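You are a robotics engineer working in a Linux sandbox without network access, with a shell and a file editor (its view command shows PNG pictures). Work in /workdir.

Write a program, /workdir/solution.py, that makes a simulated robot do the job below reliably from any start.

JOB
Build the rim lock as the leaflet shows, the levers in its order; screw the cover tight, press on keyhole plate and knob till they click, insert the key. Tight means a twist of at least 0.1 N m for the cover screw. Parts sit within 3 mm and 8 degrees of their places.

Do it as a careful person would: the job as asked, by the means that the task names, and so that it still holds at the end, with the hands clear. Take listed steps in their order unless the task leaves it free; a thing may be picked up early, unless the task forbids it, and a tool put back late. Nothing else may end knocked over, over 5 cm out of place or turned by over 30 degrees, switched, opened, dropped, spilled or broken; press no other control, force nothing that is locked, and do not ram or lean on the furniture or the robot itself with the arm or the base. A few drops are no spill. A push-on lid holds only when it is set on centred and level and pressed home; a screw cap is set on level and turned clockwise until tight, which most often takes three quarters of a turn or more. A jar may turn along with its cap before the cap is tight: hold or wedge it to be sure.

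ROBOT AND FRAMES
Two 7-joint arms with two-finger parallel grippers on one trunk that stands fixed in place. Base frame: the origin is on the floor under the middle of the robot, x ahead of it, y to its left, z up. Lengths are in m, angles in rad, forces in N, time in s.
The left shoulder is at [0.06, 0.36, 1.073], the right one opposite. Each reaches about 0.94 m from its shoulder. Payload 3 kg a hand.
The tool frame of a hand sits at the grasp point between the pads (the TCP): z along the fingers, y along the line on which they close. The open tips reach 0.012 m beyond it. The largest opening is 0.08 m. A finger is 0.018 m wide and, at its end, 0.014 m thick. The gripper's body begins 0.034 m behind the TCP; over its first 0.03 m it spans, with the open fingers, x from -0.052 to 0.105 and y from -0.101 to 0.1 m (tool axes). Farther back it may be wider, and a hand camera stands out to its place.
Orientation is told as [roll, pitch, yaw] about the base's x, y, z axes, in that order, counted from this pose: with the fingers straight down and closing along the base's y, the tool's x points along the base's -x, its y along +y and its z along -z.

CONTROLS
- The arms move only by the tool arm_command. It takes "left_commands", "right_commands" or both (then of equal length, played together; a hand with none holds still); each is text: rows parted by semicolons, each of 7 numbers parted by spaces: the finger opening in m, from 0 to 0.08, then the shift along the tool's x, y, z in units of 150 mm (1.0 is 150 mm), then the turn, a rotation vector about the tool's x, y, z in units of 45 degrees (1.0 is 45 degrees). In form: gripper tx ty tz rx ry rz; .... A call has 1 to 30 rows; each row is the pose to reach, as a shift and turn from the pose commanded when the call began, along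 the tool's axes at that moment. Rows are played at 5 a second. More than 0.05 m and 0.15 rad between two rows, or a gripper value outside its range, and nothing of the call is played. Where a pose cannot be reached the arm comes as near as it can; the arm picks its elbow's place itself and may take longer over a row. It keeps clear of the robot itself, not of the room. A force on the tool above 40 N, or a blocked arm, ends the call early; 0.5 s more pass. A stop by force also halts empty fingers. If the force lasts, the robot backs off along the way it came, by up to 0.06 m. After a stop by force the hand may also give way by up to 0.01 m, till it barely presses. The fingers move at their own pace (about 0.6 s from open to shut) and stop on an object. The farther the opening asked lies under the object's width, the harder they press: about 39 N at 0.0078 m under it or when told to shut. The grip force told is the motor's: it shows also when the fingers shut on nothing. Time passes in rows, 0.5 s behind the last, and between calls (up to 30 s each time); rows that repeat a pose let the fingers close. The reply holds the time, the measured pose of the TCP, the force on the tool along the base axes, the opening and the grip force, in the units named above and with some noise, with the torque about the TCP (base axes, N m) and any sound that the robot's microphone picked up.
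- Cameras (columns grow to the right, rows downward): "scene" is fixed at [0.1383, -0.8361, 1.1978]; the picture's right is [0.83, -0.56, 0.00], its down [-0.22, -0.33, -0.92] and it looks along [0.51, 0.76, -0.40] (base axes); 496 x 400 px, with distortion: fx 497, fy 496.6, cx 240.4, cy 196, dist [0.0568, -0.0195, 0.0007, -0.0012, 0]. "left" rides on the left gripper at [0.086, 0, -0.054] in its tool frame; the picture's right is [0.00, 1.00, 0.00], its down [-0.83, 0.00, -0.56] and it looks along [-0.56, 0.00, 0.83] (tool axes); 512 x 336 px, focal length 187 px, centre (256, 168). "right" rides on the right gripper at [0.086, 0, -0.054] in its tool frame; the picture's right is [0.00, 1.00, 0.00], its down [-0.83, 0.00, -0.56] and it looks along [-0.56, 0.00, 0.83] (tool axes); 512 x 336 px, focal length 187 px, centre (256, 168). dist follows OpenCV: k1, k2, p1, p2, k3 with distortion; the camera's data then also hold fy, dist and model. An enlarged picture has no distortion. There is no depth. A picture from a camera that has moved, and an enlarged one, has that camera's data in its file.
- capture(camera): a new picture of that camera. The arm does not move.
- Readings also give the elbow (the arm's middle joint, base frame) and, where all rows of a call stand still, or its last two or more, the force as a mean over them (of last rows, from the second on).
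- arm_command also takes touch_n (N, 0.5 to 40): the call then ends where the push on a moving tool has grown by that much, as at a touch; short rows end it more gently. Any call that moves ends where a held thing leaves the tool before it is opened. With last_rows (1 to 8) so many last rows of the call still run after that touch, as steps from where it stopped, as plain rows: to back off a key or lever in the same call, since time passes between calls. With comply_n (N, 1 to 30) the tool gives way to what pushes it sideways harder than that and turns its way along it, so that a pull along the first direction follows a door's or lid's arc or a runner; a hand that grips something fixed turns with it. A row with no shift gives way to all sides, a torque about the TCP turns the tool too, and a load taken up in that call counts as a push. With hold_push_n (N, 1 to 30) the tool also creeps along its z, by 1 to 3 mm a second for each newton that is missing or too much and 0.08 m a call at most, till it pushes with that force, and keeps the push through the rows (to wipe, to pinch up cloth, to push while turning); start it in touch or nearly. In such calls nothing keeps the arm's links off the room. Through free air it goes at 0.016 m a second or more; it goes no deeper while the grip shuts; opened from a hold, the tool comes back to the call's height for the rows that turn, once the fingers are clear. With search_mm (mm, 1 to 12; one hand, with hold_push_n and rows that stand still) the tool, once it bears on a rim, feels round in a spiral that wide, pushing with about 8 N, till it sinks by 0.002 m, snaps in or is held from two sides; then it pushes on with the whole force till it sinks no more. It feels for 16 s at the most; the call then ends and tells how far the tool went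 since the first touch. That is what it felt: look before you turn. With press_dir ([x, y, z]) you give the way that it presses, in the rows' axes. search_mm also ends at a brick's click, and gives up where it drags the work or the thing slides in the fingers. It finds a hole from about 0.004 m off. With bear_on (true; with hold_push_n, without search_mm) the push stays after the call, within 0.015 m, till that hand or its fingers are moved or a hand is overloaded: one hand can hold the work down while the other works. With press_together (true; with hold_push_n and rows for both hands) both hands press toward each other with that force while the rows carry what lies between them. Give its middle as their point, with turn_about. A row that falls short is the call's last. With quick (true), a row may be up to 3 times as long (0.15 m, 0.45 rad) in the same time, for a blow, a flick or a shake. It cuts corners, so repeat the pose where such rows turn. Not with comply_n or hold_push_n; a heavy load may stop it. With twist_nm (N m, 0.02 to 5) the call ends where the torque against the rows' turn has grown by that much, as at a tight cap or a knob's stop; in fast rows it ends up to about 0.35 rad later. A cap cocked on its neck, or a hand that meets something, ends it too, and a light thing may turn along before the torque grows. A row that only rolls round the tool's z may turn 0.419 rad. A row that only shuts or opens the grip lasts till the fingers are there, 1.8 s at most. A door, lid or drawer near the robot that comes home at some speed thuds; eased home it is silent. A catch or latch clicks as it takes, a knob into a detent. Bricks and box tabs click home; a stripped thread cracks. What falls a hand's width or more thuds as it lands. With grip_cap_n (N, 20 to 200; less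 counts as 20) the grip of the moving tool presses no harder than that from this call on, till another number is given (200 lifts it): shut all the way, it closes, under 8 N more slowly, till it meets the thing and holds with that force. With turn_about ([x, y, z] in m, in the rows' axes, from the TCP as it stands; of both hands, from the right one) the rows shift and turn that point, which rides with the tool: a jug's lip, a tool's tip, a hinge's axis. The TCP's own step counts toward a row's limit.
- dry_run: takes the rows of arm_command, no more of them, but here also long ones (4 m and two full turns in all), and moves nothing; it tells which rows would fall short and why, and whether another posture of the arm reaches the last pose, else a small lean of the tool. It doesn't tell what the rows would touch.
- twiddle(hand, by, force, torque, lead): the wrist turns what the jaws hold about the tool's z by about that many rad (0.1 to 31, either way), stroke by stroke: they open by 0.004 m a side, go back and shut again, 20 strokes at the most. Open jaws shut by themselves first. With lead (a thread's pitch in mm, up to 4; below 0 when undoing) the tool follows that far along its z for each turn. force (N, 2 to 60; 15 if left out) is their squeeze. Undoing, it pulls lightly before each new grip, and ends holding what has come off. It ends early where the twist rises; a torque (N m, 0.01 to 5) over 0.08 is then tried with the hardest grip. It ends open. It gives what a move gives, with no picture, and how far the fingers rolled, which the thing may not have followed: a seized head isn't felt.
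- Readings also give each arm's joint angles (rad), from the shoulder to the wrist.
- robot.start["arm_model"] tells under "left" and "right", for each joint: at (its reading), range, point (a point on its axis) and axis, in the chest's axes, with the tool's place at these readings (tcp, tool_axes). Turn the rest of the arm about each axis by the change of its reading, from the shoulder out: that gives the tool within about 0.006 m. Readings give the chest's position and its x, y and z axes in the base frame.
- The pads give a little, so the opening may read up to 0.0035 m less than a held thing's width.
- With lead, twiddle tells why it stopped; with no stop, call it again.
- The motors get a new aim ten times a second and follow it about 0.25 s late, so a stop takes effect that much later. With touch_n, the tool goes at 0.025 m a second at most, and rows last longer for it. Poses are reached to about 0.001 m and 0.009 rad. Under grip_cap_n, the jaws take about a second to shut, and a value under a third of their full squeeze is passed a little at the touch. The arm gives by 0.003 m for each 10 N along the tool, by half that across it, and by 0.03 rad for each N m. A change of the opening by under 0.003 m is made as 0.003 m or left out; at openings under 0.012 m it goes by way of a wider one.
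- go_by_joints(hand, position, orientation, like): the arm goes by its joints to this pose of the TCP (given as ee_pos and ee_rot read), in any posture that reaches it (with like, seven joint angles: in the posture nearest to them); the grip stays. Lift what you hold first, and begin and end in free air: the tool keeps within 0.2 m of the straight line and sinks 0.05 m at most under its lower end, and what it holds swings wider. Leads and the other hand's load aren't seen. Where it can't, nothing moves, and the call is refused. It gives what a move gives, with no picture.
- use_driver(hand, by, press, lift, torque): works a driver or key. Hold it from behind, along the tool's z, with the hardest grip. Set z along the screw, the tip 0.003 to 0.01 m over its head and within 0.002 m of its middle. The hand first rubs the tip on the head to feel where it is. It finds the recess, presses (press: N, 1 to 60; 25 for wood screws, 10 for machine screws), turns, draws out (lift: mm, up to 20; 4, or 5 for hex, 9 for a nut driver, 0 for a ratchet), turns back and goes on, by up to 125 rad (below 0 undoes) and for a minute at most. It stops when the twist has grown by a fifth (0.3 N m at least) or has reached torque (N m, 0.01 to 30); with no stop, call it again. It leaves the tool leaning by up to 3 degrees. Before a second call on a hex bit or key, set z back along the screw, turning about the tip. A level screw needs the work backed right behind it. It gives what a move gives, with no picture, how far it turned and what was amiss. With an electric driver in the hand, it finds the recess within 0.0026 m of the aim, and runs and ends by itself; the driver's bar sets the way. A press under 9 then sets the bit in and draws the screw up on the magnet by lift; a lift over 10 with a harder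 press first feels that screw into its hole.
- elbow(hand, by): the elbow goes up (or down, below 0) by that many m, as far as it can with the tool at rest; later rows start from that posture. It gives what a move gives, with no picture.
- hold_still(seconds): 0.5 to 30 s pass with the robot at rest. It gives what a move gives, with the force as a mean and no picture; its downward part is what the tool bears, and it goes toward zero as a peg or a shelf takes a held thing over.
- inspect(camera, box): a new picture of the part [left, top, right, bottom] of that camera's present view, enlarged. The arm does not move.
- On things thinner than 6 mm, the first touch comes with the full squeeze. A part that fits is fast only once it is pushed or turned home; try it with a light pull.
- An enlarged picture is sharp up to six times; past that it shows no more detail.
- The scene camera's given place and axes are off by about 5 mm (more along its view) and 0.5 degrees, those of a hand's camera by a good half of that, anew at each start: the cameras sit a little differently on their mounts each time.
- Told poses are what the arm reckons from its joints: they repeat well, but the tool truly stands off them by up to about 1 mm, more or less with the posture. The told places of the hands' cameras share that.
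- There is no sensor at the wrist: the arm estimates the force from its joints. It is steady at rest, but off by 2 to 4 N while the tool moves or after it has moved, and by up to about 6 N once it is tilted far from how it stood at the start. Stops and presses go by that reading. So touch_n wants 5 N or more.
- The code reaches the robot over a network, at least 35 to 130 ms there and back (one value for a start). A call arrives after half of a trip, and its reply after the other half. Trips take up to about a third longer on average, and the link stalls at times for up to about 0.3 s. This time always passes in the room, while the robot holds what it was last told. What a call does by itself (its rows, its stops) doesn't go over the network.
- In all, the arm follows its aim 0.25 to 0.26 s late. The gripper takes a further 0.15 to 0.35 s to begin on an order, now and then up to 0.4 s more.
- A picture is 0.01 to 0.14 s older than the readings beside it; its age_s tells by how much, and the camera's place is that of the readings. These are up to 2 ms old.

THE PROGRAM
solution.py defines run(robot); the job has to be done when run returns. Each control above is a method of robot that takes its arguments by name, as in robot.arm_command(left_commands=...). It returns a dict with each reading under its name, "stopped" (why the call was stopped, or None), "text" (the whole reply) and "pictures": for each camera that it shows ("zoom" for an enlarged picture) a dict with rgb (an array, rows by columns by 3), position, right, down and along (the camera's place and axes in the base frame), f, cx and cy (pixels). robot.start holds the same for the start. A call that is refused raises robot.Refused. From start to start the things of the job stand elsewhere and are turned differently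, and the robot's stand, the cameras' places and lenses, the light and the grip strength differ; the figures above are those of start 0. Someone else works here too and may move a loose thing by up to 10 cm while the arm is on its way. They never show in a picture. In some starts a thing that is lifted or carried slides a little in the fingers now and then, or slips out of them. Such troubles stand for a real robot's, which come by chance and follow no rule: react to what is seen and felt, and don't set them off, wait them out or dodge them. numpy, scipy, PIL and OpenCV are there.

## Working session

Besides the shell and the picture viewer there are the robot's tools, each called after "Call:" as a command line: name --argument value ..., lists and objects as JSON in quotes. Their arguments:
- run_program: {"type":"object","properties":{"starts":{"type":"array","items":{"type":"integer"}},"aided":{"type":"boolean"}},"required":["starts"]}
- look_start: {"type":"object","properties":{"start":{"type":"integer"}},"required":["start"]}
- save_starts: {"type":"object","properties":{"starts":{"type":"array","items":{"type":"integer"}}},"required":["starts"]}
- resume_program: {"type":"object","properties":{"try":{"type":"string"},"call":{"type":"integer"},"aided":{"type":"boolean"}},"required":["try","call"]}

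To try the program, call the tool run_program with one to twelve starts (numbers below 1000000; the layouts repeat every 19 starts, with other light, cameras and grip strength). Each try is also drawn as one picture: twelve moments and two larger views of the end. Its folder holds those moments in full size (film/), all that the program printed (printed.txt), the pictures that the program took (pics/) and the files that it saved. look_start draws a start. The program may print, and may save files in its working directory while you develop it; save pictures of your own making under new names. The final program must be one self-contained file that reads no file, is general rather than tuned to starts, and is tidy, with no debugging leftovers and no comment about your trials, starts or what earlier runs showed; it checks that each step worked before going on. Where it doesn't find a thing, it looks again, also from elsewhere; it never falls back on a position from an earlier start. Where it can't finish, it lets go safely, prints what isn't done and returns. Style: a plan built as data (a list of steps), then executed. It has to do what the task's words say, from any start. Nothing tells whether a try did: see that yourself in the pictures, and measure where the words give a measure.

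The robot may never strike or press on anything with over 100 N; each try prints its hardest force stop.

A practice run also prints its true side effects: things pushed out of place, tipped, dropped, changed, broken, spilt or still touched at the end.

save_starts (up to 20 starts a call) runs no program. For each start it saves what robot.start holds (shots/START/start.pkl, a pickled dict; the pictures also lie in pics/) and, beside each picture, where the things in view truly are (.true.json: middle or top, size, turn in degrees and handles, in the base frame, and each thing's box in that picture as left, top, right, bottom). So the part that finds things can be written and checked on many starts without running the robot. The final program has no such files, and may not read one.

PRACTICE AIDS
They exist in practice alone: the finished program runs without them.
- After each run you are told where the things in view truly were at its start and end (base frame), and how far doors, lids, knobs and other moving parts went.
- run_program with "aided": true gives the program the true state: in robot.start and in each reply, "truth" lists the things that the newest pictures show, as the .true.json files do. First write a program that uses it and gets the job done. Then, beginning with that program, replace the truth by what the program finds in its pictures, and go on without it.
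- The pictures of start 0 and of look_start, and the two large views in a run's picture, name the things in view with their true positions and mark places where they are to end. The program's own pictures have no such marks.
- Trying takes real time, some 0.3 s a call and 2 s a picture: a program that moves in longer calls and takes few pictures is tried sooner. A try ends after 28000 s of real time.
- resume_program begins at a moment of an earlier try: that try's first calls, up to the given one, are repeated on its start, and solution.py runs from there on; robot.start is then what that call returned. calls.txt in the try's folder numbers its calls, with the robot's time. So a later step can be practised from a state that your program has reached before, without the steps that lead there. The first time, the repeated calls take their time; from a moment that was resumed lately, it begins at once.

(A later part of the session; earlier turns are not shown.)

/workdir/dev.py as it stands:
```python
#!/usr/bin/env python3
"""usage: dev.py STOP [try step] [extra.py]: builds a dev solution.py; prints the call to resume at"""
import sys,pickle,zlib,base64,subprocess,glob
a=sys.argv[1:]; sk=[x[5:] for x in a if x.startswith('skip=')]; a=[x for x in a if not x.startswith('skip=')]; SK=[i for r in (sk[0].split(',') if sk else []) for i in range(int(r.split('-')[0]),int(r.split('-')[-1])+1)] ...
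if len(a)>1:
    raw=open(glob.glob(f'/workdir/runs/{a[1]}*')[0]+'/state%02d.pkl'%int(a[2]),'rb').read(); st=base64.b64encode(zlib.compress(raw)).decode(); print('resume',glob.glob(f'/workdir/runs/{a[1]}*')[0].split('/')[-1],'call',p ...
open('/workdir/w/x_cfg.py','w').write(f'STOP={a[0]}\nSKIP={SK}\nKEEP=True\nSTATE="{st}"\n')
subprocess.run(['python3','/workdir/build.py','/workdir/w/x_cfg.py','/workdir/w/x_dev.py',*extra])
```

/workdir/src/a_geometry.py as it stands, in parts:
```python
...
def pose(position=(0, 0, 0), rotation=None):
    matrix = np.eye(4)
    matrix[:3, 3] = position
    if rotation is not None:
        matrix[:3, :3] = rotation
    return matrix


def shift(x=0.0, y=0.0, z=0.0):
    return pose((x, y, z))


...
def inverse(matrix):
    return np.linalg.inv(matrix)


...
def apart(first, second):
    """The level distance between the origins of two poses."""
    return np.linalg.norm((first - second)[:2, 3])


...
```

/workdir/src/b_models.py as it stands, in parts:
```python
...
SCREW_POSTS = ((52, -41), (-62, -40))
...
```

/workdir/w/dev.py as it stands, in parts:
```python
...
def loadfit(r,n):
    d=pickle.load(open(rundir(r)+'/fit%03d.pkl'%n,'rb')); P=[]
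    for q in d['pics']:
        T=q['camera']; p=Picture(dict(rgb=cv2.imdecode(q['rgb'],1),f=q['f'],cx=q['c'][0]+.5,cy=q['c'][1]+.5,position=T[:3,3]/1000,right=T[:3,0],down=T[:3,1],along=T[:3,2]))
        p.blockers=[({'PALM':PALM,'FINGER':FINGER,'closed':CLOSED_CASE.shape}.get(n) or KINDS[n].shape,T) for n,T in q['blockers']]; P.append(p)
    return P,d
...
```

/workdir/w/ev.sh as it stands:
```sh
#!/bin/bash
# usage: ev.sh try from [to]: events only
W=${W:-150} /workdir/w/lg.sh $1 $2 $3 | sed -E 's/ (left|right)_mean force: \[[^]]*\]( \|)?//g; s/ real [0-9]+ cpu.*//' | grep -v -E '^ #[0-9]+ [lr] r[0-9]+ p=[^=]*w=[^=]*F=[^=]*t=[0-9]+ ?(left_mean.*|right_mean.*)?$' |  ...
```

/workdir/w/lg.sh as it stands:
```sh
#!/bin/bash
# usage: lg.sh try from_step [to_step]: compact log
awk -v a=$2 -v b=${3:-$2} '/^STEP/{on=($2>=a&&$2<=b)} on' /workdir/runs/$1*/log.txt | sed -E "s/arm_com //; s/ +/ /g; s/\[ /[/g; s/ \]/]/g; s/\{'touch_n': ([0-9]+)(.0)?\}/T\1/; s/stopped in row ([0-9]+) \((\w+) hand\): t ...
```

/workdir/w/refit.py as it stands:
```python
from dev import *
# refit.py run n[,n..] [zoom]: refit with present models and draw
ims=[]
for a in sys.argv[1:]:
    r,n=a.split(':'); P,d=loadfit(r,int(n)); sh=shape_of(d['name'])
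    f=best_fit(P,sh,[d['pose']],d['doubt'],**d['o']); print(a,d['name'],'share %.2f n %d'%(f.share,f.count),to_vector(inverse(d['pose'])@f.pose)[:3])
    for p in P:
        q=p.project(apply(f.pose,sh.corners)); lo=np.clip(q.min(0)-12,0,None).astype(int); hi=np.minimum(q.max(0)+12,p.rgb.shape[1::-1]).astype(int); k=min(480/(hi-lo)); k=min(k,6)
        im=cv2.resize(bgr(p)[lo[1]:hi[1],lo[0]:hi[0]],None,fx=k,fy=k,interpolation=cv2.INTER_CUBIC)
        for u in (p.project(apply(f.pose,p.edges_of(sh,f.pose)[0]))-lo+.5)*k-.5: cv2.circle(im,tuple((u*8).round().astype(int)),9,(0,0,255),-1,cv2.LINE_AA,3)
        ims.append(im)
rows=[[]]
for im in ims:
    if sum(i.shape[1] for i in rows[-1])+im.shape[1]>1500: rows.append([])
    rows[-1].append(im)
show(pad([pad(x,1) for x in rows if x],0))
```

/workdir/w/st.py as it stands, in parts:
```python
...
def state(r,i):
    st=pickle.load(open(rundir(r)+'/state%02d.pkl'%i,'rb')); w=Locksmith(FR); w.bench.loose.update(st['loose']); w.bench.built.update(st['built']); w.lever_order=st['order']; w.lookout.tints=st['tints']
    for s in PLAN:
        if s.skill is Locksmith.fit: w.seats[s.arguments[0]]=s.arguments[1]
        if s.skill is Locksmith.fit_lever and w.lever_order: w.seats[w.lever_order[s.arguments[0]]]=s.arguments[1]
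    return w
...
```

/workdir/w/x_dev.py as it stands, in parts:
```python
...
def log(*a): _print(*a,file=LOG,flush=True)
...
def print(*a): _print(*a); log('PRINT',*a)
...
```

```bash
cd /workdir/runs; grep -E "PRINT.*(key|knob|rose|follower|spindle|lever does not show)" 03[01]_*/log.txt | sed -E 's/\/log.txt:PRINT//' | uniq -c | cut -c1-150; cd ../w; W=170 ./ev.sh 031_start35 20 26 | head -70
```

```text
      1 030_start21 fit the rose: the fingers met something on their way to the rose
      2 030_start21 fit the rose: the rose was not in the hand as it was taken
      1 030_start21 fit the rose: the right arm was stopped on its way
      1 030_start21 fit the rose: the lock is not where it was
      1 030_start21 fit the rose: the left arm was stopped on its way
      1 030_start21 fit the rose: the right arm was stopped on its way
      1 030_start21 fit the key: the lock is not where it was
      6 030_start21 fit the key: the right arm was stopped on its way
      1 030_start22 fit the key: the key does not sit right
      1 030_start22 fit the knob: the knob does not sit right
      1 031_start25 fit the key: the key does not sit right
      1 031_start29 fit lever 1: the red lever does not show in its place
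      1 031_start29 fit the key: the key does not sit right
      7 031_start33 fit the rose: the right arm was stopped on its way
      1 031_start34 fit the follower: the fingers did not shut on the follower
      1 031_start35 fit the spindle: the spindle slipped out of the right hand
      1 031_start35 fit the spindle: the fingers did not shut on the spindle
      1 031_start35 fit the spindle: the spindle was not found
      1 031_start35 fit the spindle: the spindle does not lie still
STEP 20 fit the spindle
 #1194 r r6 T12 p=[664.9 -230.4 825.9] w=30.0 F=[-1.8 1.1 2.8] t=4744 
 fit324 check spindle p=[663.99 -230.91 747.87] yaw -90.1 tilt 0.2 share 0.98 n 56 d0=[0.08 -0.18 0.16] [-0.01 0.08 0.31]
 #1197 r r9 T7 p=[665. -230.6 796.] w=20.0 F=[-0.4 2. 2.8] t=4748 
 #1199 r r12 p=[671.4 -219.2 836.3] w=0.0 F=[0.5 2.3 1.2] t=4750 stopped in row 4 (right hand): the held thing left the tool; the commanded pose is now the measured one
PRINT fit the spindle: the spindle slipped out of the right hand
 fit325 check spindle p=[664.84 -222.59 769.96] yaw -91.8 tilt 0.3 share 0.46 n 37 d0=[2.88 -5.78 0.07] [-0. -0.17 -2.69]
 fit326 check spindle p=[669.05 -217.3 769.09] yaw -90.8 tilt 5.0 share 0.62 n 53 d0=[-2.35 -1.49 -0.84] [-3.12 3.86 -1.64]
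 #1204 r r9 T7 p=[672.4 -220.8 816.7] w=20.0 F=[-0.3 3. 3.1] t=4759 
PRINT fit the spindle: the fingers did not shut on the spindle
 fit327 spot spindle p=[590. -149.83 758.57] yaw -2.8 tilt 1.3 share 0.47 n 53 d0=[-0.14 0.27 -0.93] [0.8 -1.01 -1.56]
 fit328 spot spindle p=[604.39 -151.81 739.58] yaw -3.4 tilt 1.6 share 0.45 n 34 d0=[0.3 -1.21 -0.42] [-1.56 -0.1 0.81]
 fit329 spot spindle p=[604.5 -151.57 739.54] yaw 85.6 tilt 1.3 share 0.41 n 31 d0=[-0.93 -0.44 -0.46] [-0.24 1.24 1.76]
 fit330 spot spindle p=[589.98 -149.98 758.55] yaw 85.9 tilt 1.4 share 0.47 n 52 d0=[0.01 0.16 -0.95] [-1.14 -0.7 0.01]
 fit332 spot spindle p=[596.67 -148.45 759.9] yaw 81.1 tilt 0.4 share 0.40 n 42 d0=[0.17 -0.54 -1.1] [0.39 -0.06 1.25]
 fit333 spot spindle p=[592.63 -149.75 764.37] yaw -8.5 tilt 3.7 share 0.40 n 61 d0=[-2.8 -1.73 1.87] [-2.25 2.98 0.12]
 fit334 spot spindle p=[584.67 -146.39 764.32] yaw 85.2 tilt 0.7 share 0.36 n 47 d0=[0.59 0.18 -1.18] [-0.67 -0.14 1.28]
 fit335 spot spindle p=[594.85 -157.32 740.21] yaw -2.1 tilt 2.0 share 0.40 n 31 d0=[-0.13 -1.58 0.21] [-1.9 -0.7 -0.76]
PRINT fit the spindle: the spindle was not found
 fit337 spot spindle p=[671.55 -216.38 745.72] yaw 88.0 tilt 1.2 share 0.39 n 45 d0=[-0.42 0.77 -0.28] [1.15 -0.18 1.73]
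 fit339 spot spindle p=[662.49 -231.95 749.42] yaw 86.1 tilt 0.9 share 0.73 n 78 d0=[-0.55 0.42 -1.08] [0.52 0.78 0.03]
 fit340 spot spindle p=[662.46 -232. 749.37] yaw -3.4 tilt 1.0 share 0.76 n 76 d0=[-0.44 -0.56 -1.13] [-0.86 0.57 -2.06]
 fit341 spot spindle p=[615.12 -61.11 764.07] yaw 80.0 tilt 2.0 share 0.40 n 67 d0=[0.91 -0.46 -1.43] [-1.47 1.33 0.31]
 fit342 spot spindle p=[614.75 -62.59 765.08] yaw -1.5 tilt 1.6 share 0.37 n 62 d0=[0. -1.63 -0.42] [-1.42 -0.65 -1.27]
 fit345 spot spindle p=[657.24 -301.09 767.89] yaw -0.1 tilt 1.5 share 0.36 n 36 d0=[1.09 0.79 -2.11] [1.39 -0.52 -1.6]
 #1243 r r6 T12 p=[663.7 -230.7 827.9] w=30.5 F=[0.2 1.8 3.2] t=4798 
 fit347 check spindle p=[662.15 -233.23 749.3] yaw 0.3 tilt 1.0 share 0.69 n 41 d0=[-0.24 -1.25 -0.09] [-0.04 -0.17 3.74]
 fit348 check spindle p=[662.67 -232.39 747.15] yaw -1.2 tilt 2.6 share 0.96 n 55 d0=[0.25 -0.35 -2.22] [-1.74 -0.89 2.17]
 #1246 r r2 T12 p=[663.5 -229.9 825.2] w=30.5 F=[-0.2 2.8 4.3] t=4805 
 fit349 check spindle p=[664.45 -233.2 747.2] yaw -4.0 tilt 2.6 share 0.76 n 37 d0=[1.8 -0.77 0.] [0.02 0.13 -2.76]
 fit350 check spindle p=[662.46 -232.26 747.12] yaw -1.1 tilt 2.6 share 0.98 n 56 d0=[-2.05 0.81 -0.04] [0. -0.14 2.83]
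PRINT fit the spindle: the spindle does not lie still
 #1251 r r2 T12 p=[663.1 -230.1 825.5] w=30.5 F=[-0.4 2. 4.9] t=4815 
 fit351 check spindle p=[664.91 -233.08 747.14] yaw -3.0 tilt 2.6 share 0.72 n 36 d0=[2.47 -0.77 -0.03] [0.01 0.08 -1.88]
 fit352 check spindle p=[662.3 -230.94 749.4] yaw -1.0 tilt 0.1 share 0.95 n 56 d0=[-0.17 1.21 2.35] [2.56 0.15 0.15]
 #1254 r r9 T7 p=[663.1 -230.4 797.9] w=20.5 F=[-0.5 0.9 2.5] t=4820 
 TRUE square spindle [764. -26. 812.] -75.0 1
 TRUE square spindle [764. -26. 797.] -75.0 1
 #1257 r r4 T12 p=[763. -25.4 822.5] w=7.0 F=[-0.3 1.6 1.9] t=4826 
 fit355 in_hand spindle p=[764.12 -25.36 772.34] yaw -74.9 tilt 0.8 share 0.69 n 75 d0=[-0.55 1.61 -1.18] [0.8 0.22 -0.04]
 fit356 line_up follower p=[762.23 -24.51 744.68] yaw -74.7 tilt 0.1 share 0.00 n 0 d0=[-0. 0. -0.] [-0. 0. 0.]
 TRUE square spindle [762. -25. 771.] -75.0 1
 #1269 r r17 T7 p=[761.7 -24.2 796.] w=7.0 F=[-0.6 0.5 3.2] t=4843 TOUCH@16
 fit359 sits spindle p=[762.02 -24.64 745.77] yaw -74.9 tilt 0.6 share 0.92 n 97 d0=[0.5 -0.25 0.9] [-0.05 -0.62 0.54]
STEP 21 fit the keyhole plate
 #1279 r r11 T12 p=[735.1 -301.2 800.9] w=32.1 F=[-0.8 0.2 1.1] t=4860 
 fit360 check plate p=[733.42 -303.1 756.77] yaw -90.8 tilt 0.2 share 0.98 n 191 d0=[1.26 0.42 -0.63] [0.02 0.01 -0.36]
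 #1282 r r9 T7 p=[735.5 -303.1 769.8] w=32.1 F=[-1.7 0.6 2.7] t=4864 
 #1285 r r6 T12 p=[704.7 -101.4 790.3] w=26.7 F=[-1.2 1.6 1.] t=4870 
 fit363 in_hand plate p=[701.53 -103.03 776.29] yaw -75.3 tilt 0.5 share 0.87 n 258 d0=[0.58 -2.72 -0.92] [-0.54 -0.22 -0.07]
 fit364 line_up cover p=[736.81 -83.66 765.78] yaw -75.4 tilt 0.2 share 0.86 n 168 d0=[-0.12 -0.12 0.04] [-0. 0.01 0.02]
 #1295 r r6 T7 p=[705.5 -101.5 784.] w=26.7 F=[-1.1 1.1 2.4] t=4883 TOUCH@6
 #1303 r r2 p=[705.9 -101.3 781.6] w=26.7 F=[-8.4 -1.8 19.] t=4891 heard: snap
 fit367 sits plate p=[702.23 -102.84 768.69] yaw -75.7 tilt 0.7 share 0.92 n 332 d0=[-0.09 -0.29 0.22] [-0.78 -0.27 -0.22]
STEP 22 press the keyhole plate till it clicks
STEP 23 fit the rose
 #1315 l r13 T12 p=[597.9 258.8 792.3] w=45.9 F=[-2. -1.9 0.7] t=4913 
 fit368 check rose p=[598.28 260.98 748.25] yaw -0.7 tilt 0.1 share 0.99 n 155 d0=[-0.51 1.28 0.26] [-0.06 -0.09 0.]
 #1318 l r9 T7 p=[596.6 260.2 762.] w=45.9 F=[-1.8 -2.2 0.4] t=4918 
 TRUE brass rose [669. 68. 769.] -66.0 0
 TRUE brass rose [669. 68. 752.] -66.0 0
 #1321 l r5 T12 p=[668.6 69.4 763.1] w=31.9 F=[-1.4 -1.7 0.8] t=4924 
 TRUE brass rose [669. 68. 744.] -66.0 0
 #1322 l r6 T7 p=[668.7 69.1 755.] w=31.9 F=[-1.2 -2.3 0.9] t=4926 
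 #1328 r r15 T12 p=[671.1 70. 783.4] w=45.6 F=[0.9 1.7 2.] t=4942 
 fit369 check rose p=[668.32 69.02 740.3] yaw 30.0 tilt 0.1 share 0.97 n 192 d0=[-1.94 -0.02 0.3] [0.06 -0.12 -0.]
 #1331 r r9 T7 p=[669.6 69. 753.1] w=45.6 F=[-1.9 1.9 3.2] t=4946 
 TRUE brass rose [762. -27. 807.] -66.0 0
 TRUE brass rose [762. -26. 803.] -66.0 0
 #1334 r r2 T12 p=[762. -25.5 812.2] w=32.9 F=[-2.7 2.5 1.6] t=4951 
```

```bash
cd /workdir/w; for r in 031_start25 031_start29; do W=170 ./ev.sh $r 24 24 | head -40; done;  W=170 ./ev.sh 030_start22 25 25 | head -40; grep -h "TRUE long door key" ../runs/03[01]_start{22,24,25,29,34,35}/log.txt 2>/dev/null| awk '{print $NF}' | tr '\n' ' '
```

```text
STEP 24 fit the key
 #968 r r3 T12 p=[673.1 -325.4 842.8] w=30.2 F=[0. -1.7 0.2] t=2410
 fit285 check key p=[678.38 -325. 747.44] yaw -90.8 tilt 3.0 share 0.82 n 72 d0=[0.18 0.85 -0.04] [0. 0.02 0.23]
 #971 r r9 T7 p=[674.1 -325.6 813.1] w=16.3 F=[1.4 -1.8 -0.8] t=2414
 TRUE long door key [714. -83. 822.] -100.0 2
 TRUE long door key [714. -83. 818.] -100.0 2
 #974 r r2 T12 p=[716.7 -83.7 844.6] w=3.8 F=[1.5 -2.1 -2.7] t=2419
 fit288 in_hand key p=[713.58 -81.77 780.47] yaw -100.1 tilt 2.4 share 0.74 n 280 d0=[-0.05 -3.76 1.08] [2.61 0.04 -0.07]
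 fit289 line_up plate p=[716.91 -82.87 768.35] yaw -99.7 tilt 0.2 share 0.63 n 157 d0=[0.09 -0.3 0.12] [-0.07 0.03 0.06]
 TRUE long door key [719. -84. 817.] -100.0 1
 fit292 in_hand key p=[717.37 -83.32 779.02] yaw -100.1 tilt 0.4 share 0.73 n 273 d0=[-0.1 0.93 -0.24] [0.16 0.07 -0.03]
 fit293 line_up plate p=[716.27 -83.12 767.97] yaw -99.8 tilt 0.2 share 0.73 n 173 d0=[0.25 0.04 0.17] [0.04 -0.11 -0.02]
 TRUE long door key [718. -84. 814.] -100.0 1
 #991 r r20 T7 p=[721.5 -84. 838.7] w=3.8 F=[0.4 -1.2 -0.5] t=2436 TOUCH@4
 TRUE long door key [718. -85. 817.] -100.0 0
 fit296 in_hand key p=[716.02 -84.27 779.06] yaw -100.2 tilt 0.3 share 0.73 n 276 d0=[0.09 -0.98 0.04] [0.03 -0.05 -0.05]
 fit297 line_up plate p=[716.88 -83.26 768.01] yaw -99.7 tilt 0.0 share 0.61 n 160 d0=[-0.15 0.12 0.13] [-0.04 -0. 0.05]
 TRUE long door key [720. -85. 813.] -100.0 0
 #1002 r r20 T7 p=[723.2 -84.4 839.9] w=3.8 F=[0.6 -1.2 -1.2] t=2447 TOUCH@4
 TRUE long door key [720. -84. 816.] -100.0 0
 fit300 in_hand key p=[718.06 -82.82 778.1] yaw -99.7 tilt 0.4 share 0.73 n 272 d0=[0.03 0.41 -0.14] [-0.04 -0.04 -0.02]
 fit301 line_up plate p=[716.38 -83.02 767.99] yaw -99.7 tilt 0.2 share 0.64 n 163 d0=[-0. -0.1 0.18] [0.01 -0.04 -0.03]
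 TRUE long door key [720. -83. 813.] -100.0 0
 #1014 r r20 T7 p=[722.9 -84.6 839.7] w=3.8 F=[1.3 -1.1 -1.3] t=2459 TOUCH@4
 TRUE long door key [718. -83. 816.] -100.0 0
 fit304 in_hand key p=[717.71 -82.86 778.16] yaw -100.0 tilt 0.5 share 0.74 n 278 d0=[-0. 1.22 0.04] [0.04 -0.02 0.]
 fit305 line_up plate p=[716.64 -83.14 768.06] yaw -99.7 tilt 0.2 share 0.85 n 223 d0=[-0.1 0.03 0.21] [0.16 -0.04 0.03]
 TRUE long door key [717. -82. 813.] -100.0 0
 TRUE long door key [717. -83. 781.] -100.0 0
 #1024 r r20 T7 p=[720.6 -83.5 807.6] w=3.8 F=[-0.5 -0.7 0.4] t=2473 TOUCH@20
 fit307 view_lock closed p=[761.08 -83.72 741.33] yaw -99.9 tilt 0.4 share 0.47 n 235 d0=[2.84 5.44 0.43] [0.09 -0.28 0.1]
 fit308 sits key p=[715.09 -82.48 743.01] yaw -99.5 tilt 0.1 share 0.83 n 222 d0=[-0.39 -2.06 2.24] [-0.08 -0.04 0.52]
PRINT fit the key: the key does not sit right
 fit311 sits key p=[716.48 -82.22 742.45] yaw -99.3 tilt 0.7 share 0.83 n 221 d0=[-0.42 -0.72 1.83] [0.48 -0.03 0.8]
STEP 24 fit the key
 #917 r r3 T12 p=[671. -313.7 843.9] w=30.0 F=[0.7 1.4 0.5] t=2090
 fit263 check key p=[673.91 -314.91 748.11] yaw -88.3 tilt 3.0 share 0.67 n 62 d0=[1.41 0.56 -0.1] [-0. 0.13 -0.35]
 fit264 check key p=[672.82 -313.77 747.92] yaw -88.1 tilt 2.2 share 0.93 n 138 d0=[0.24 -0.5 -0.24] [-1.14 1.09 -0.23]
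 #920 r r9 T7 p=[671.4 -315.1 813.6] w=15.9 F=[-0.3 0. 1.] t=2096
 TRUE long door key [740. -103. 821.] -88.0 1
 TRUE long door key [740. -103. 818.] -88.0 1
 #923 r r2 T12 p=[740.1 -102.7 845.5] w=3.9 F=[0.6 1.1 -0.3] t=2101
 fit267 in_hand key p=[740.33 -102.66 779.45] yaw -87.4 tilt 0.9 share 0.75 n 265 d0=[-0.04 0.64 -0.09] [0.58 0.29 0.11]
 fit268 line_up plate p=[739.64 -102.81 768.82] yaw -87.1 tilt 0.2 share 0.80 n 144 d0=[0.1 0.21 0.16] [0.06 0. 0.04]
 TRUE long door key [741. -103. 815.] -87.0 1
 TRUE long door key [740. -103. 781.] -87.0 0
 #935 r r20 T7 p=[741.1 -102.5 808.7] w=3.9 F=[2.8 1.2 1.8] t=2118 TOUCH@20
 TRUE long door key [738. -103. 781.] -87.0 4
 fit271 sits key p=[741.88 -107.93 741.51] yaw -87.5 tilt 2.2 share 0.66 n 208 d0=[5.77 2.28 -0.07] [2.23 -1.07 -0.13]
PRINT fit the key: the key does not sit right
 #945 r r2 T12 p=[739.6 -107.6 837.5] w=29.8 F=[1.2 1.2 0.4] t=2133
 fit272 check key p=[737.46 -103.25 741.6] yaw -87.1 tilt 2.2 share 0.69 n 99 d0=[-4.87 -4.2 0.31] [-0. 0.07 0.38]
 fit273 check key p=[747.34 -102.31 744.36] yaw -87.4 tilt 10.9 share 0.70 n 100 d0=[-5.34 5.81 2.72] [8.81 0.52 0.07]
 #948 r r9 T7 p=[735.1 -103.1 808.1] w=16.8 F=[1. 1.1 0.8] t=2139
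 TRUE long door key [742. -103. 824.] -88.0 2
 TRUE long door key [742. -103. 819.] -88.0 2
 #951 r r2 T12 p=[739.5 -103.3 845.7] w=3.9 F=[0.3 0.9 1.] t=2143
 fit276 in_hand key p=[742.28 -102.81 780.75] yaw -87.4 tilt 1.1 share 0.71 n 223 d0=[0.05 3.41 1.37] [0.7 0.21 0.12]
 fit277 line_up plate p=[739.85 -102.85 768.55] yaw -87.0 tilt 0.3 share 0.73 n 177 d0=[-0.03 0.1 -0.23] [0.01 0.01 -0.]
 TRUE long door key [739. -103. 815.] -88.0 1
 TRUE long door key [740. -103. 781.] -87.0 1
 #961 r r20 T7 p=[738.1 -103.1 807.1] w=3.9 F=[0.2 0.8 0.6] t=2160
 #962 r r2 T7 p=[738.1 -103. 807.1] w=3.9 F=[-0.5 0.6 3.1] t=2161
 fit280 sits key p=[739.63 -102.92 742.57] yaw -87.6 tilt 0.1 share 0.84 n 216 d0=[0.6 0.26 0.82] [0.22 -0.12 -0.27]
STEP 25 fit the knob
 fit193 check knob p=[734.63 -249.41 747.87] yaw -91.2 tilt 0.1 share 0.74 n 59 d0=[-0.49 -0.31 -0.44] [-0.02 0.03 0.]
 #723 r r9 T7 p=[736. -249.4 782.7] w=58.6 F=[-1.5 2. -0.1] t=1364
 fit196 in_hand knob p=[803.77 -54.03 799.89] yaw -96.9 tilt 1.7 share 0.49 n 80 d0=[-0.18 0.27 -0.54] [1.8 0.09 0.01]
 fit197 in_hand knob p=[803.77 -54.03 799.89] yaw -96.9 tilt 1.7 share 0.49 n 80 d0=[-0.18 0.27 -0.54] [1.8 0.09 0.01]
 fit198 line_up spindle p=[804.74 -56.57 745.35] yaw -96.7 tilt 0.0 share 0.65 n 30 d0=[2.34 2.6 0.11] [-0.04 0.02 -0.02]
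 #738 r r13 T7 p=[806.5 -55.6 814.9] w=44.9 F=[-1.9 2.4 0.2] t=1387 TOUCH@13
 #739 r r8 T18 p=[808.3 -55.3 814.4] w=44.9 F=[-4. 0.9 14.8] t=1390
 TRUE square spindle [806. -55. 771.] 84.0 9
 #740 r r10 T30 p=[811.2 -55. 811.1] w=44.7 F=[-7.3 -2.1 32.2] t=1392 heard: snap |
 TRUE brass follower [797. -54. 756.] -96.0 0
 TRUE copper link [785. -74. 756.] -97.0 0
 TRUE square spindle [802. -55. 771.] 84.0 0
 fit201 sits knob p=[801.31 -54.14 779.02] yaw -96.7 tilt 0.4 share 0.75 n 127 d0=[-2.03 -4.01 0.82] [-0.51 0.06 -0.]
PRINT fit the knob: the knob does not sit right
 fit202 check knob p=[801.18 -54.24 779.3] yaw -96.7 tilt 0.5 share 0.80 n 69 d0=[0.11 -0.12 0.28] [-0.07 -0.06 -0.]
 #753 r r9 T7 p=[801.9 -54.8 812.6] w=57.7 F=[-0.8 0.3 -0.1] t=1409
 TRUE square spindle [805. -57. 792.] 84.0 1
 TRUE brass rose [805. -57. 773.] -26.0 0
 fit205 in_hand knob p=[804.11 -56.99 799.23] yaw -96.7 tilt 1.1 share 0.52 n 83 d0=[-0.07 -0.95 -0.25] [-0.74 0.02 0.]
 fit206 in_hand knob p=[804.11 -56.99 799.23] yaw -96.7 tilt 1.1 share 0.52 n 83 d0=[-0.07 -0.95 -0.25] [-0.74 0.02 0.]
 fit207 line_up spindle p=[804.1 -56.55 745.06] yaw -96.6 tilt 0.2 share 0.44 n 19 d0=[0.18 -0.89 -0.03] [0.05 0.01 0.02]
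 #762 r r13 T7 p=[805. -56.5 832.7] w=44.7 F=[-1.9 2.3 0.2] t=1421 TOUCH@4
 fit210 in_hand knob p=[801.76 -55.97 800.28] yaw -96.7 tilt 0.9 share 0.55 n 89 d0=[-0.03 -0.38 -0.11] [-0.52 0.02 0.]
 fit211 in_hand knob p=[801.76 -55.97 800.28] yaw -96.7 tilt 0.9 share 0.55 n 89 d0=[-0.03 -0.38 -0.11] [-0.52 0.02 0.]
 fit212 line_up spindle p=[801.73 -55.62 745.12] yaw -96.6 tilt 0.1 share 0.46 n 21 d0=[-0.67 -2.26 0.02] [0. -0.03 0.02]
 TRUE square spindle [802. -56. 771.] 84.0 1
 #770 r r13 T7 p=[802.7 -55.8 812.8] w=44.7 F=[-2.1 1.5 4.3] t=1430
 #771 r r8 T18 p=[805.3 -56. 812.4] w=44.7 F=[-2.2 0.5 17.8] t=1432
 TRUE brass follower [798. -54. 757.] -97.0 4
 TRUE copper link [785. -74. 757.] -98.0 4
 #772 r r10 T30 p=[809.2 -55.7 811.4] w=44.9 F=[-0.4 -1.4 36.4] t=1435
 fit215 sits knob p=[804.32 -55.52 778.57] yaw -96.6 tilt 0.5 share 0.59 n 106 d0=[-0.46 2.5 0.71] [0.37 0.01 0.]
3 3 0 0 0 4 4 0 0 0 3 4 3 3 0 3 2 2 1 1 0 0 0 0 0 0 0 3 1 1 1 0 4 2 2 1 1 3 2 0 0 0 1 0 0 0 0 1 1 1 3 3 1 1 0 
```

```bash
cd /workdir/w; cat > t_stat.py <<'E'
import re,glob,sys,numpy as np,collections
np.set_printoptions(suppress=True,precision=2,linewidth=170)
D=collections.defaultdict(list)
for f in sorted(sum((glob.glob(f'/workdir/runs/{r}_*/log.txt') for r in sys.argv[1].split(',')),[])):
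    for l in open(f):
        m=re.match(r'\s+fit\d+ (\w+) (\w+) .*share ([\d.]+) n (\d+) d0=\[(.*?)\] \[(.*?)\]',l)
        if m and m[1] in sys.argv[2:]: D[m[1],m[2]].append([*map(float,m[5].split()),*map(float,m[6].split()),float(m[3]),float(m[4])])
for k,v in sorted(D.items()):
    v=np.array(v); print('%-8s %-9s n=%3d'%(*k,len(v)),'med',np.median(v[:,:3],0),'p90|xy| %.1f'%np.percentile(np.hypot(v[:,0],v[:,1]),90),'z',np.percentile(v[:,2],[5,95]),'ang p90 %.1f'%np.percentile(np.linalg.norm(v[:,3:6],axis=1),90),'share',np.percentile(v[:,6],[0,10,50]),'n',np.percentile(v[:,7],[0,50]))
E
python3 t_stat.py 030,031 sits line_up check in_hand
```

```text
check    bolt      n= 57 med [-0.27  0.19 -0.05] p90|xy| 6.5 z [-1.    1.17] ang p90 2.8 share [0.16 0.43 0.76] n [ 56. 266.]
check    case      n= 23 med [-0.22 -0.03 -0.03] p90|xy| 2.4 z [-0.35  0.31] ang p90 0.4 share [0.65 0.66 0.75] n [402. 721.]
check    cover     n= 13 med [ 0.67  1.22 -0.75] p90|xy| 2.3 z [-1.68 -0.38] ang p90 0.2 share [0.57 0.73 0.83] n [215. 316.]
check    follower  n= 34 med [-0.23 -0.02 -0.04] p90|xy| 2.5 z [-0.31  0.33] ang p90 1.9 share [0.33 0.86 0.93] n [ 77. 207.]
check    key       n= 11 med [ 0.17 -0.37 -0.03] p90|xy| 6.4 z [-0.19  1.52] ang p90 1.6 share [0.67 0.67 0.8 ] n [58. 72.]
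check    knob      n= 11 med [ 0.11 -0.12 -0.25] p90|xy| 2.3 z [-0.93  0.21] ang p90 1.1 share [0.62 0.68 0.74] n [59. 74.]
check    latch     n= 45 med [-0.38  0.44  0.08] p90|xy| 2.9 z [-0.37  1.36] ang p90 1.1 share [0.2  0.33 0.86] n [ 62. 273.]
check    lever     n=137 med [-0.21 -0.31  0.08] p90|xy| 2.9 z [-0.44  1.05] ang p90 0.7 share [0.34 0.71 0.78] n [116. 277.]
check    link      n= 12 med [-0.1  -0.1   0.18] p90|xy| 3.2 z [0.01 0.32] ang p90 0.2 share [0.95 0.95 0.97] n [125. 128.]
check    plate     n=  8 med [-0.56 -0.29  0.45] p90|xy| 1.6 z [-0.31  0.82] ang p90 0.4 share [0.97 0.98 0.99] n [191.  218.5]
check    rack      n= 19 med [-0.71 -0.95  0.02] p90|xy| 1.9 z [-2.19  0.12] ang p90 0.5 share [0.43 0.54 0.84] n [126. 248.]
check    rose      n= 17 med [-0.08  0.42  0.04] p90|xy| 2.2 z [-0.21  0.43] ang p90 0.1 share [0.43 0.46 0.96] n [ 87. 153.]
check    screw     n= 24 med [-0.03  0.08 -0.19] p90|xy| 1.7 z [-0.74 -0.12] ang p90 1.5 share [0.65 0.73 0.82] n [61. 78.]
check    snib      n= 16 med [-0.09 -0.02 -0.06] p90|xy| 1.6 z [-0.42  0.21] ang p90 0.3 share [0.85 0.87 0.92] n [160. 175.]
check    spindle   n= 16 med [ 0.21 -0.39  0.06] p90|xy| 2.7 z [-1.19  0.76] ang p90 3.3 share [0.46 0.66 0.95] n [36. 53.]
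check    spring    n= 33 med [-0.07  0.05 -0.07] p90|xy| 8.7 z [-3.37  0.05] ang p90 21.3 share [0.57 0.68 0.81] n [ 8. 35.]
in_hand  bolt      n= 28 med [-0.05  0.06 -0.04] p90|xy| 0.9 z [-0.52  0.55] ang p90 0.6 share [0.59 0.62 0.74] n [  5.  433.5]
in_hand  cover     n= 20 med [-0.05  0.26  0.01] p90|xy| 0.8 z [-0.88  0.31] ang p90 0.4 share [0.46 0.51 0.65] n [322. 449.]
in_hand  follower  n= 16 med [ 0.02 -0.13  0.03] p90|xy| 0.7 z [-0.76  0.4 ] ang p90 2.5 share [0.61 0.68 0.79] n [207.  232.5]
in_hand  key       n= 28 med [0. 0. 0.] p90|xy| 2.8 z [-0.36  0.92] ang p90 1.6 share [0.   0.   0.72] n [  0.  257.5]
in_hand  knob      n= 13 med [-0.07 -0.48 -0.25] p90|xy| 1.8 z [-0.54  0.23] ang p90 1.6 share [0.49 0.5  0.59] n [ 80. 127.]
in_hand  latch     n= 24 med [ 0.    0.04 -0.04] p90|xy| 0.9 z [-0.92  0.4 ] ang p90 0.4 share [0.49 0.55 0.74] n [265.  411.5]
in_hand  lever     n= 56 med [-0.19 -0.04  0.01] p90|xy| 0.8 z [-0.41  0.65] ang p90 0.6 share [0.58 0.68 0.79] n [302. 395.]
in_hand  link      n= 14 med [-0.35 -0.04 -0.19] p90|xy| 0.9 z [-0.51 -0.03] ang p90 0.4 share [0.78 0.82 0.87] n [133. 145.]
in_hand  plate     n=  8 med [-0.07 -0.84  0.05] p90|xy| 2.1 z [-0.64  0.25] ang p90 0.7 share [0.84 0.85 0.88] n [258. 272.]
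in_hand  rose      n= 16 med [-0.03  0.24 -0.02] p90|xy| 0.6 z [-0.43  0.31] ang p90 1.3 share [0.35 0.36 0.42] n [79.  96.5]
in_hand  screw     n= 20 med [-0.08  0.15  0.12] p90|xy| 1.2 z [-0.25  0.5 ] ang p90 1.3 share [0.61 0.71 0.79] n [ 90.  111.5]
in_hand  snib      n= 18 med [-0.16  0.01  0.15] p90|xy| 1.2 z [-0.49  0.36] ang p90 0.7 share [0.73 0.78 0.83] n [204. 266.]
in_hand  spindle   n= 12 med [0.   0.49 0.05] p90|xy| 1.0 z [-1.12  0.64] ang p90 0.5 share [0.68 0.68 0.79] n [75.  87.5]
in_hand  spring    n= 37 med [-0.02 -0.02  0.14] p90|xy| 4.3 z [-0.95  4.52] ang p90 9.1 share [0.6  0.65 0.76] n [29. 40.]
line_up  cover     n=  8 med [ 0.01 -0.08 -0.01] p90|xy| 0.3 z [-0.05  0.05] ang p90 0.2 share [0.7  0.71 0.8 ] n [126. 142.]
line_up  follower  n= 26 med [0.   0.04 0.01] p90|xy| 0.9 z [0.   0.09] ang p90 0.3 share [0.   0.   0.56] n [ 0.  71.5]
line_up  latch     n= 14 med [0.   0.03 0.23] p90|xy| 0.4 z [0.16 0.28] ang p90 0.4 share [0.74 0.76 0.82] n [154.  171.5]
line_up  plate     n= 16 med [0.   0.04 0.15] p90|xy| 0.3 z [-0.26  0.22] ang p90 0.2 share [0.57 0.6  0.73] n [104. 165.]
line_up  spindle   n= 16 med [0.22 0.45 0.01] p90|xy| 3.2 z [-0.05  0.18] ang p90 0.2 share [0.44 0.48 0.67] n [19.  27.5]
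sits     bolt      n= 14 med [0.12 0.19 0.08] p90|xy| 0.6 z [-0.11  0.17] ang p90 0.7 share [0.75 0.77 0.79] n [325.  361.5]
sits     cover     n= 11 med [ 0.06  0.03 -0.02] p90|xy| 0.2 z [-0.9  -0.01] ang p90 0.4 share [0.45 0.78 0.82] n [298. 553.]
sits     follower  n= 16 med [ 0.67 -0.05  0.17] p90|xy| 0.7 z [0.08 0.35] ang p90 2.0 share [0.75 0.78 0.86] n [218.  272.5]
sits     key       n= 10 med [-0.07 -0.05  1.08] p90|xy| 3.6 z [0.33 2.06] ang p90 2.7 share [0.66 0.77 0.83] n [204. 220.]
sits     knob      n=  7 med [-0.4   0.11  0.96] p90|xy| 3.3 z [0.42 1.05] ang p90 1.1 share [0.59 0.61 0.76] n [106. 165.]
sits     latch     n= 14 med [0.06 0.41 0.24] p90|xy| 0.8 z [0.16 0.41] ang p90 0.9 share [0.77 0.78 0.82] n [373. 396.]
sits     lever     n= 55 med [0.09 0.21 0.04] p90|xy| 0.6 z [-0.37  0.27] ang p90 0.8 share [0.32 0.65 0.73] n [142. 405.]
sits     link      n= 12 med [0.05 0.44 0.53] p90|xy| 1.0 z [0.47 0.67] ang p90 1.4 share [0.8  0.8  0.87] n [159. 180.]
sits     plate     n=  8 med [0.   0.06 0.21] p90|xy| 0.2 z [0.13 0.31] ang p90 0.6 share [0.92 0.94 0.95] n [332.  343.5]
sits     rose      n=  6 med [-0.24  0.25  0.2 ] p90|xy| 2.2 z [0.15 0.42] ang p90 0.8 share [0.65 0.76 0.88] n [177. 211.]
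sits     screw     n= 19 med [-0.18  0.   -0.47] p90|xy| 0.6 z [-0.54 -0.24] ang p90 0.7 share [0.38 0.64 0.76] n [ 90. 178.]
sits     snib      n= 15 med [-0.02  0.19  0.14] p90|xy| 0.6 z [0.07 0.23] ang p90 1.4 share [0.86 0.89 0.93] n [190. 200.]
sits     spindle   n=  8 med [-0.29  0.39  0.91] p90|xy| 1.4 z [-0.25  0.94] ang p90 1.2 share [0.69 0.77 0.84] n [68.  87.5]
sits     spring    n= 14 med [-0.07  0.1   0.1 ] p90|xy| 0.7 z [-0.18  0.23] ang p90 6.2 share [0.64 0.66 0.77] n [28.  33.5]
```

```bash
cd /workdir/w; grep -E "in_hand (rose|knob)" ../runs/031_*/log.txt | sed -E 's/..\/runs\///; s/\/log.txt: +//; s/p=.*share/share/; s/d0.*//' | tr '\n' ';'; echo; a=$(grep -E "in_hand rose" ../runs/031_start24/log.txt | head -1 | sed -E 's/ +fit([0-9]+).*/\1/'); b=$(grep -E "in_hand knob" ../runs/031_start24/log.txt | head -1 | sed -E 's/ +fit([0-9]+).*/\1/');  python3 refit.py 031_start24:$a 031_start24:$b
```

```text
031_start24fit240 in_hand rose share 0.87 n 279 ;031_start24fit257 in_hand knob share 0.68 n 147 ;031_start25fit280 in_hand rose share 0.74 n 233 ;031_start25fit316 in_hand knob share 0.62 n 141 ;031_start29fit258 in_hand rose share 0.68 n 166 ;031_start29fit285 in_hand knob share 0.66 n 134 ;031_start34fit239 in_hand rose share 0.67 n 207 ;031_start34fit268 in_hand knob share 0.59 n 134 ;031_start34fit269 in_hand knob share 0.59 n 134 ;031_start34fit270 in_hand knob share 0.61 n 134 ;031_start35fit372 in_hand rose share 0.78 n 190 ;031_start35fit389 in_hand knob share 0.60 n 127 ;
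031_start24:240 rose share 0.86 n 279 [-0.01 -0.   -0.  ]
031_start24:257 knob share 0.67 n 145 [-0.01 -0.04  0.01]
```

View /workdir/w/v.png

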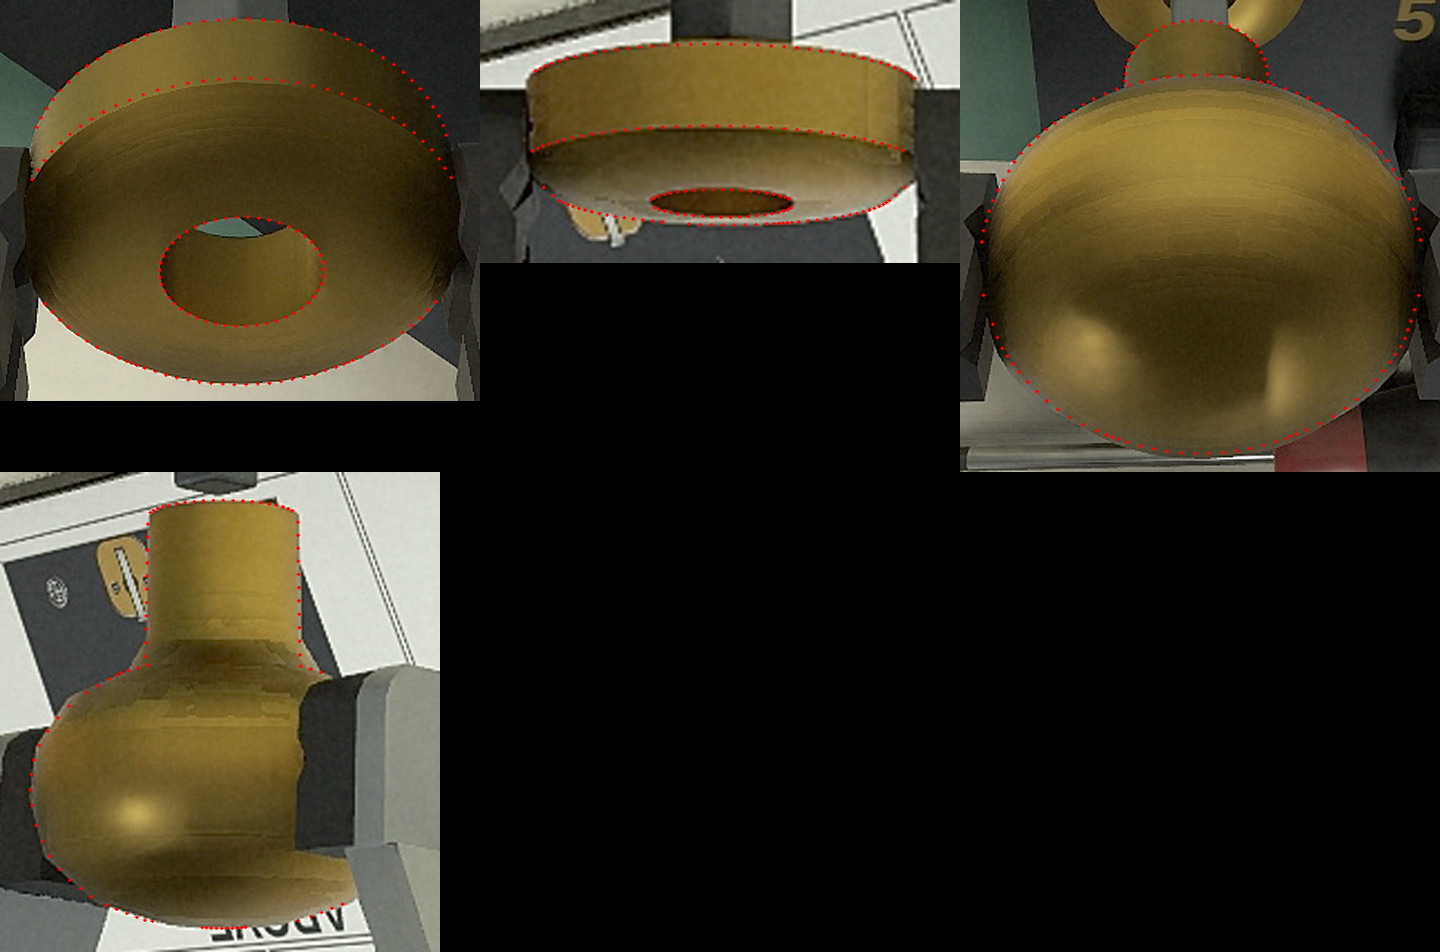

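```bash
cd /workdir/w; cat > t_gap.py <<'E'
from st import *
for f in sorted(glob.glob('/workdir/runs/031_*/log.txt')):
    out=[];last=[]
    for l in open(f):
        m=re.match(r'\s+fit\d+ (\w+) (\w+) p=\[(.*?)\]',l)
        if l.startswith('STEP 19'): out.append('|')
        if m and m[1]=='view_lock': last=(last+[np.array(m[3].split(),float)])[-2:]
        if m and m[1]=='screw_gap':
            n=int(l.split()[0][3:]); P,d=loadfit(f.split('/')[-2],n) if len(out)<9 or '|' in out[-9:] else (None,None)
            if d: out.append('%.1f'%((inverse(d['guesses'][0])@d['pose'])[2,3]+19.5-16))
    if out: print(f.split('/')[-2],' '.join(out))
for d in sorted(glob.glob('/workdir/runs/03[01]_*')):
    try: w=state(d.split('/')[-1],4)
    except Exception: continue
    b=w.bench; print(d[-2:],[int(apart(b.pose('case')@shift(*p),b.pose('key'))) for p in SCREW_POSTS],end='; ')
E
python3 t_gap.py; rm -rf src_v3; cp -r ../src src_v3; python3 -c "import scipy; print(scipy.__version__)"
```

```text
031_start24 5.6 3.6 1.3 -0.0 | 5.7 2.9 -0.0 0.2 -0.1 0.0 -0.0 0.0 -0.1
031_start25 5.8 3.7 1.5 0.4 -0.0 -0.0 0.1 -0.0 0.1 | 4.1 -1.2 -1.0 -0.9 -1.0
031_start27 5.5 3.3
031_start29 3.3 0.5 0.0 | 3.5 0.8 -0.0 0.3 0.4 0.3 0.2 0.2
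031_start33 2.1 0.2 0.1 0.2 0.1 0.1 0.1 0.3 0.0 | 4.0 1.1 0.1
031_start34 3.6 1.2 0.0 0.1 0.1 0.2 0.1 0.1 0.2 | 3.4 0.7 0.1
031_start35 3.3 0.3 0.1 0.1 0.2 0.1 0.1 0.1 0.2 | 3.2 0.2 0.0
20 [195, 309]; 21 [173, 280]; 22 [173, 286]; 23 [178, 287]; 24 [168, 281]; 25 [203, 317]; 26 [155, 267]; 27 [175, 287]; 28 [171, 285]; 29 [186, 295]; 30 [159, 268]; 31 [183, 297]; 32 [184, 292]; 33 [164, 274]; 34 [200, 313]; 35 [175, 286]; 1.16.1
```

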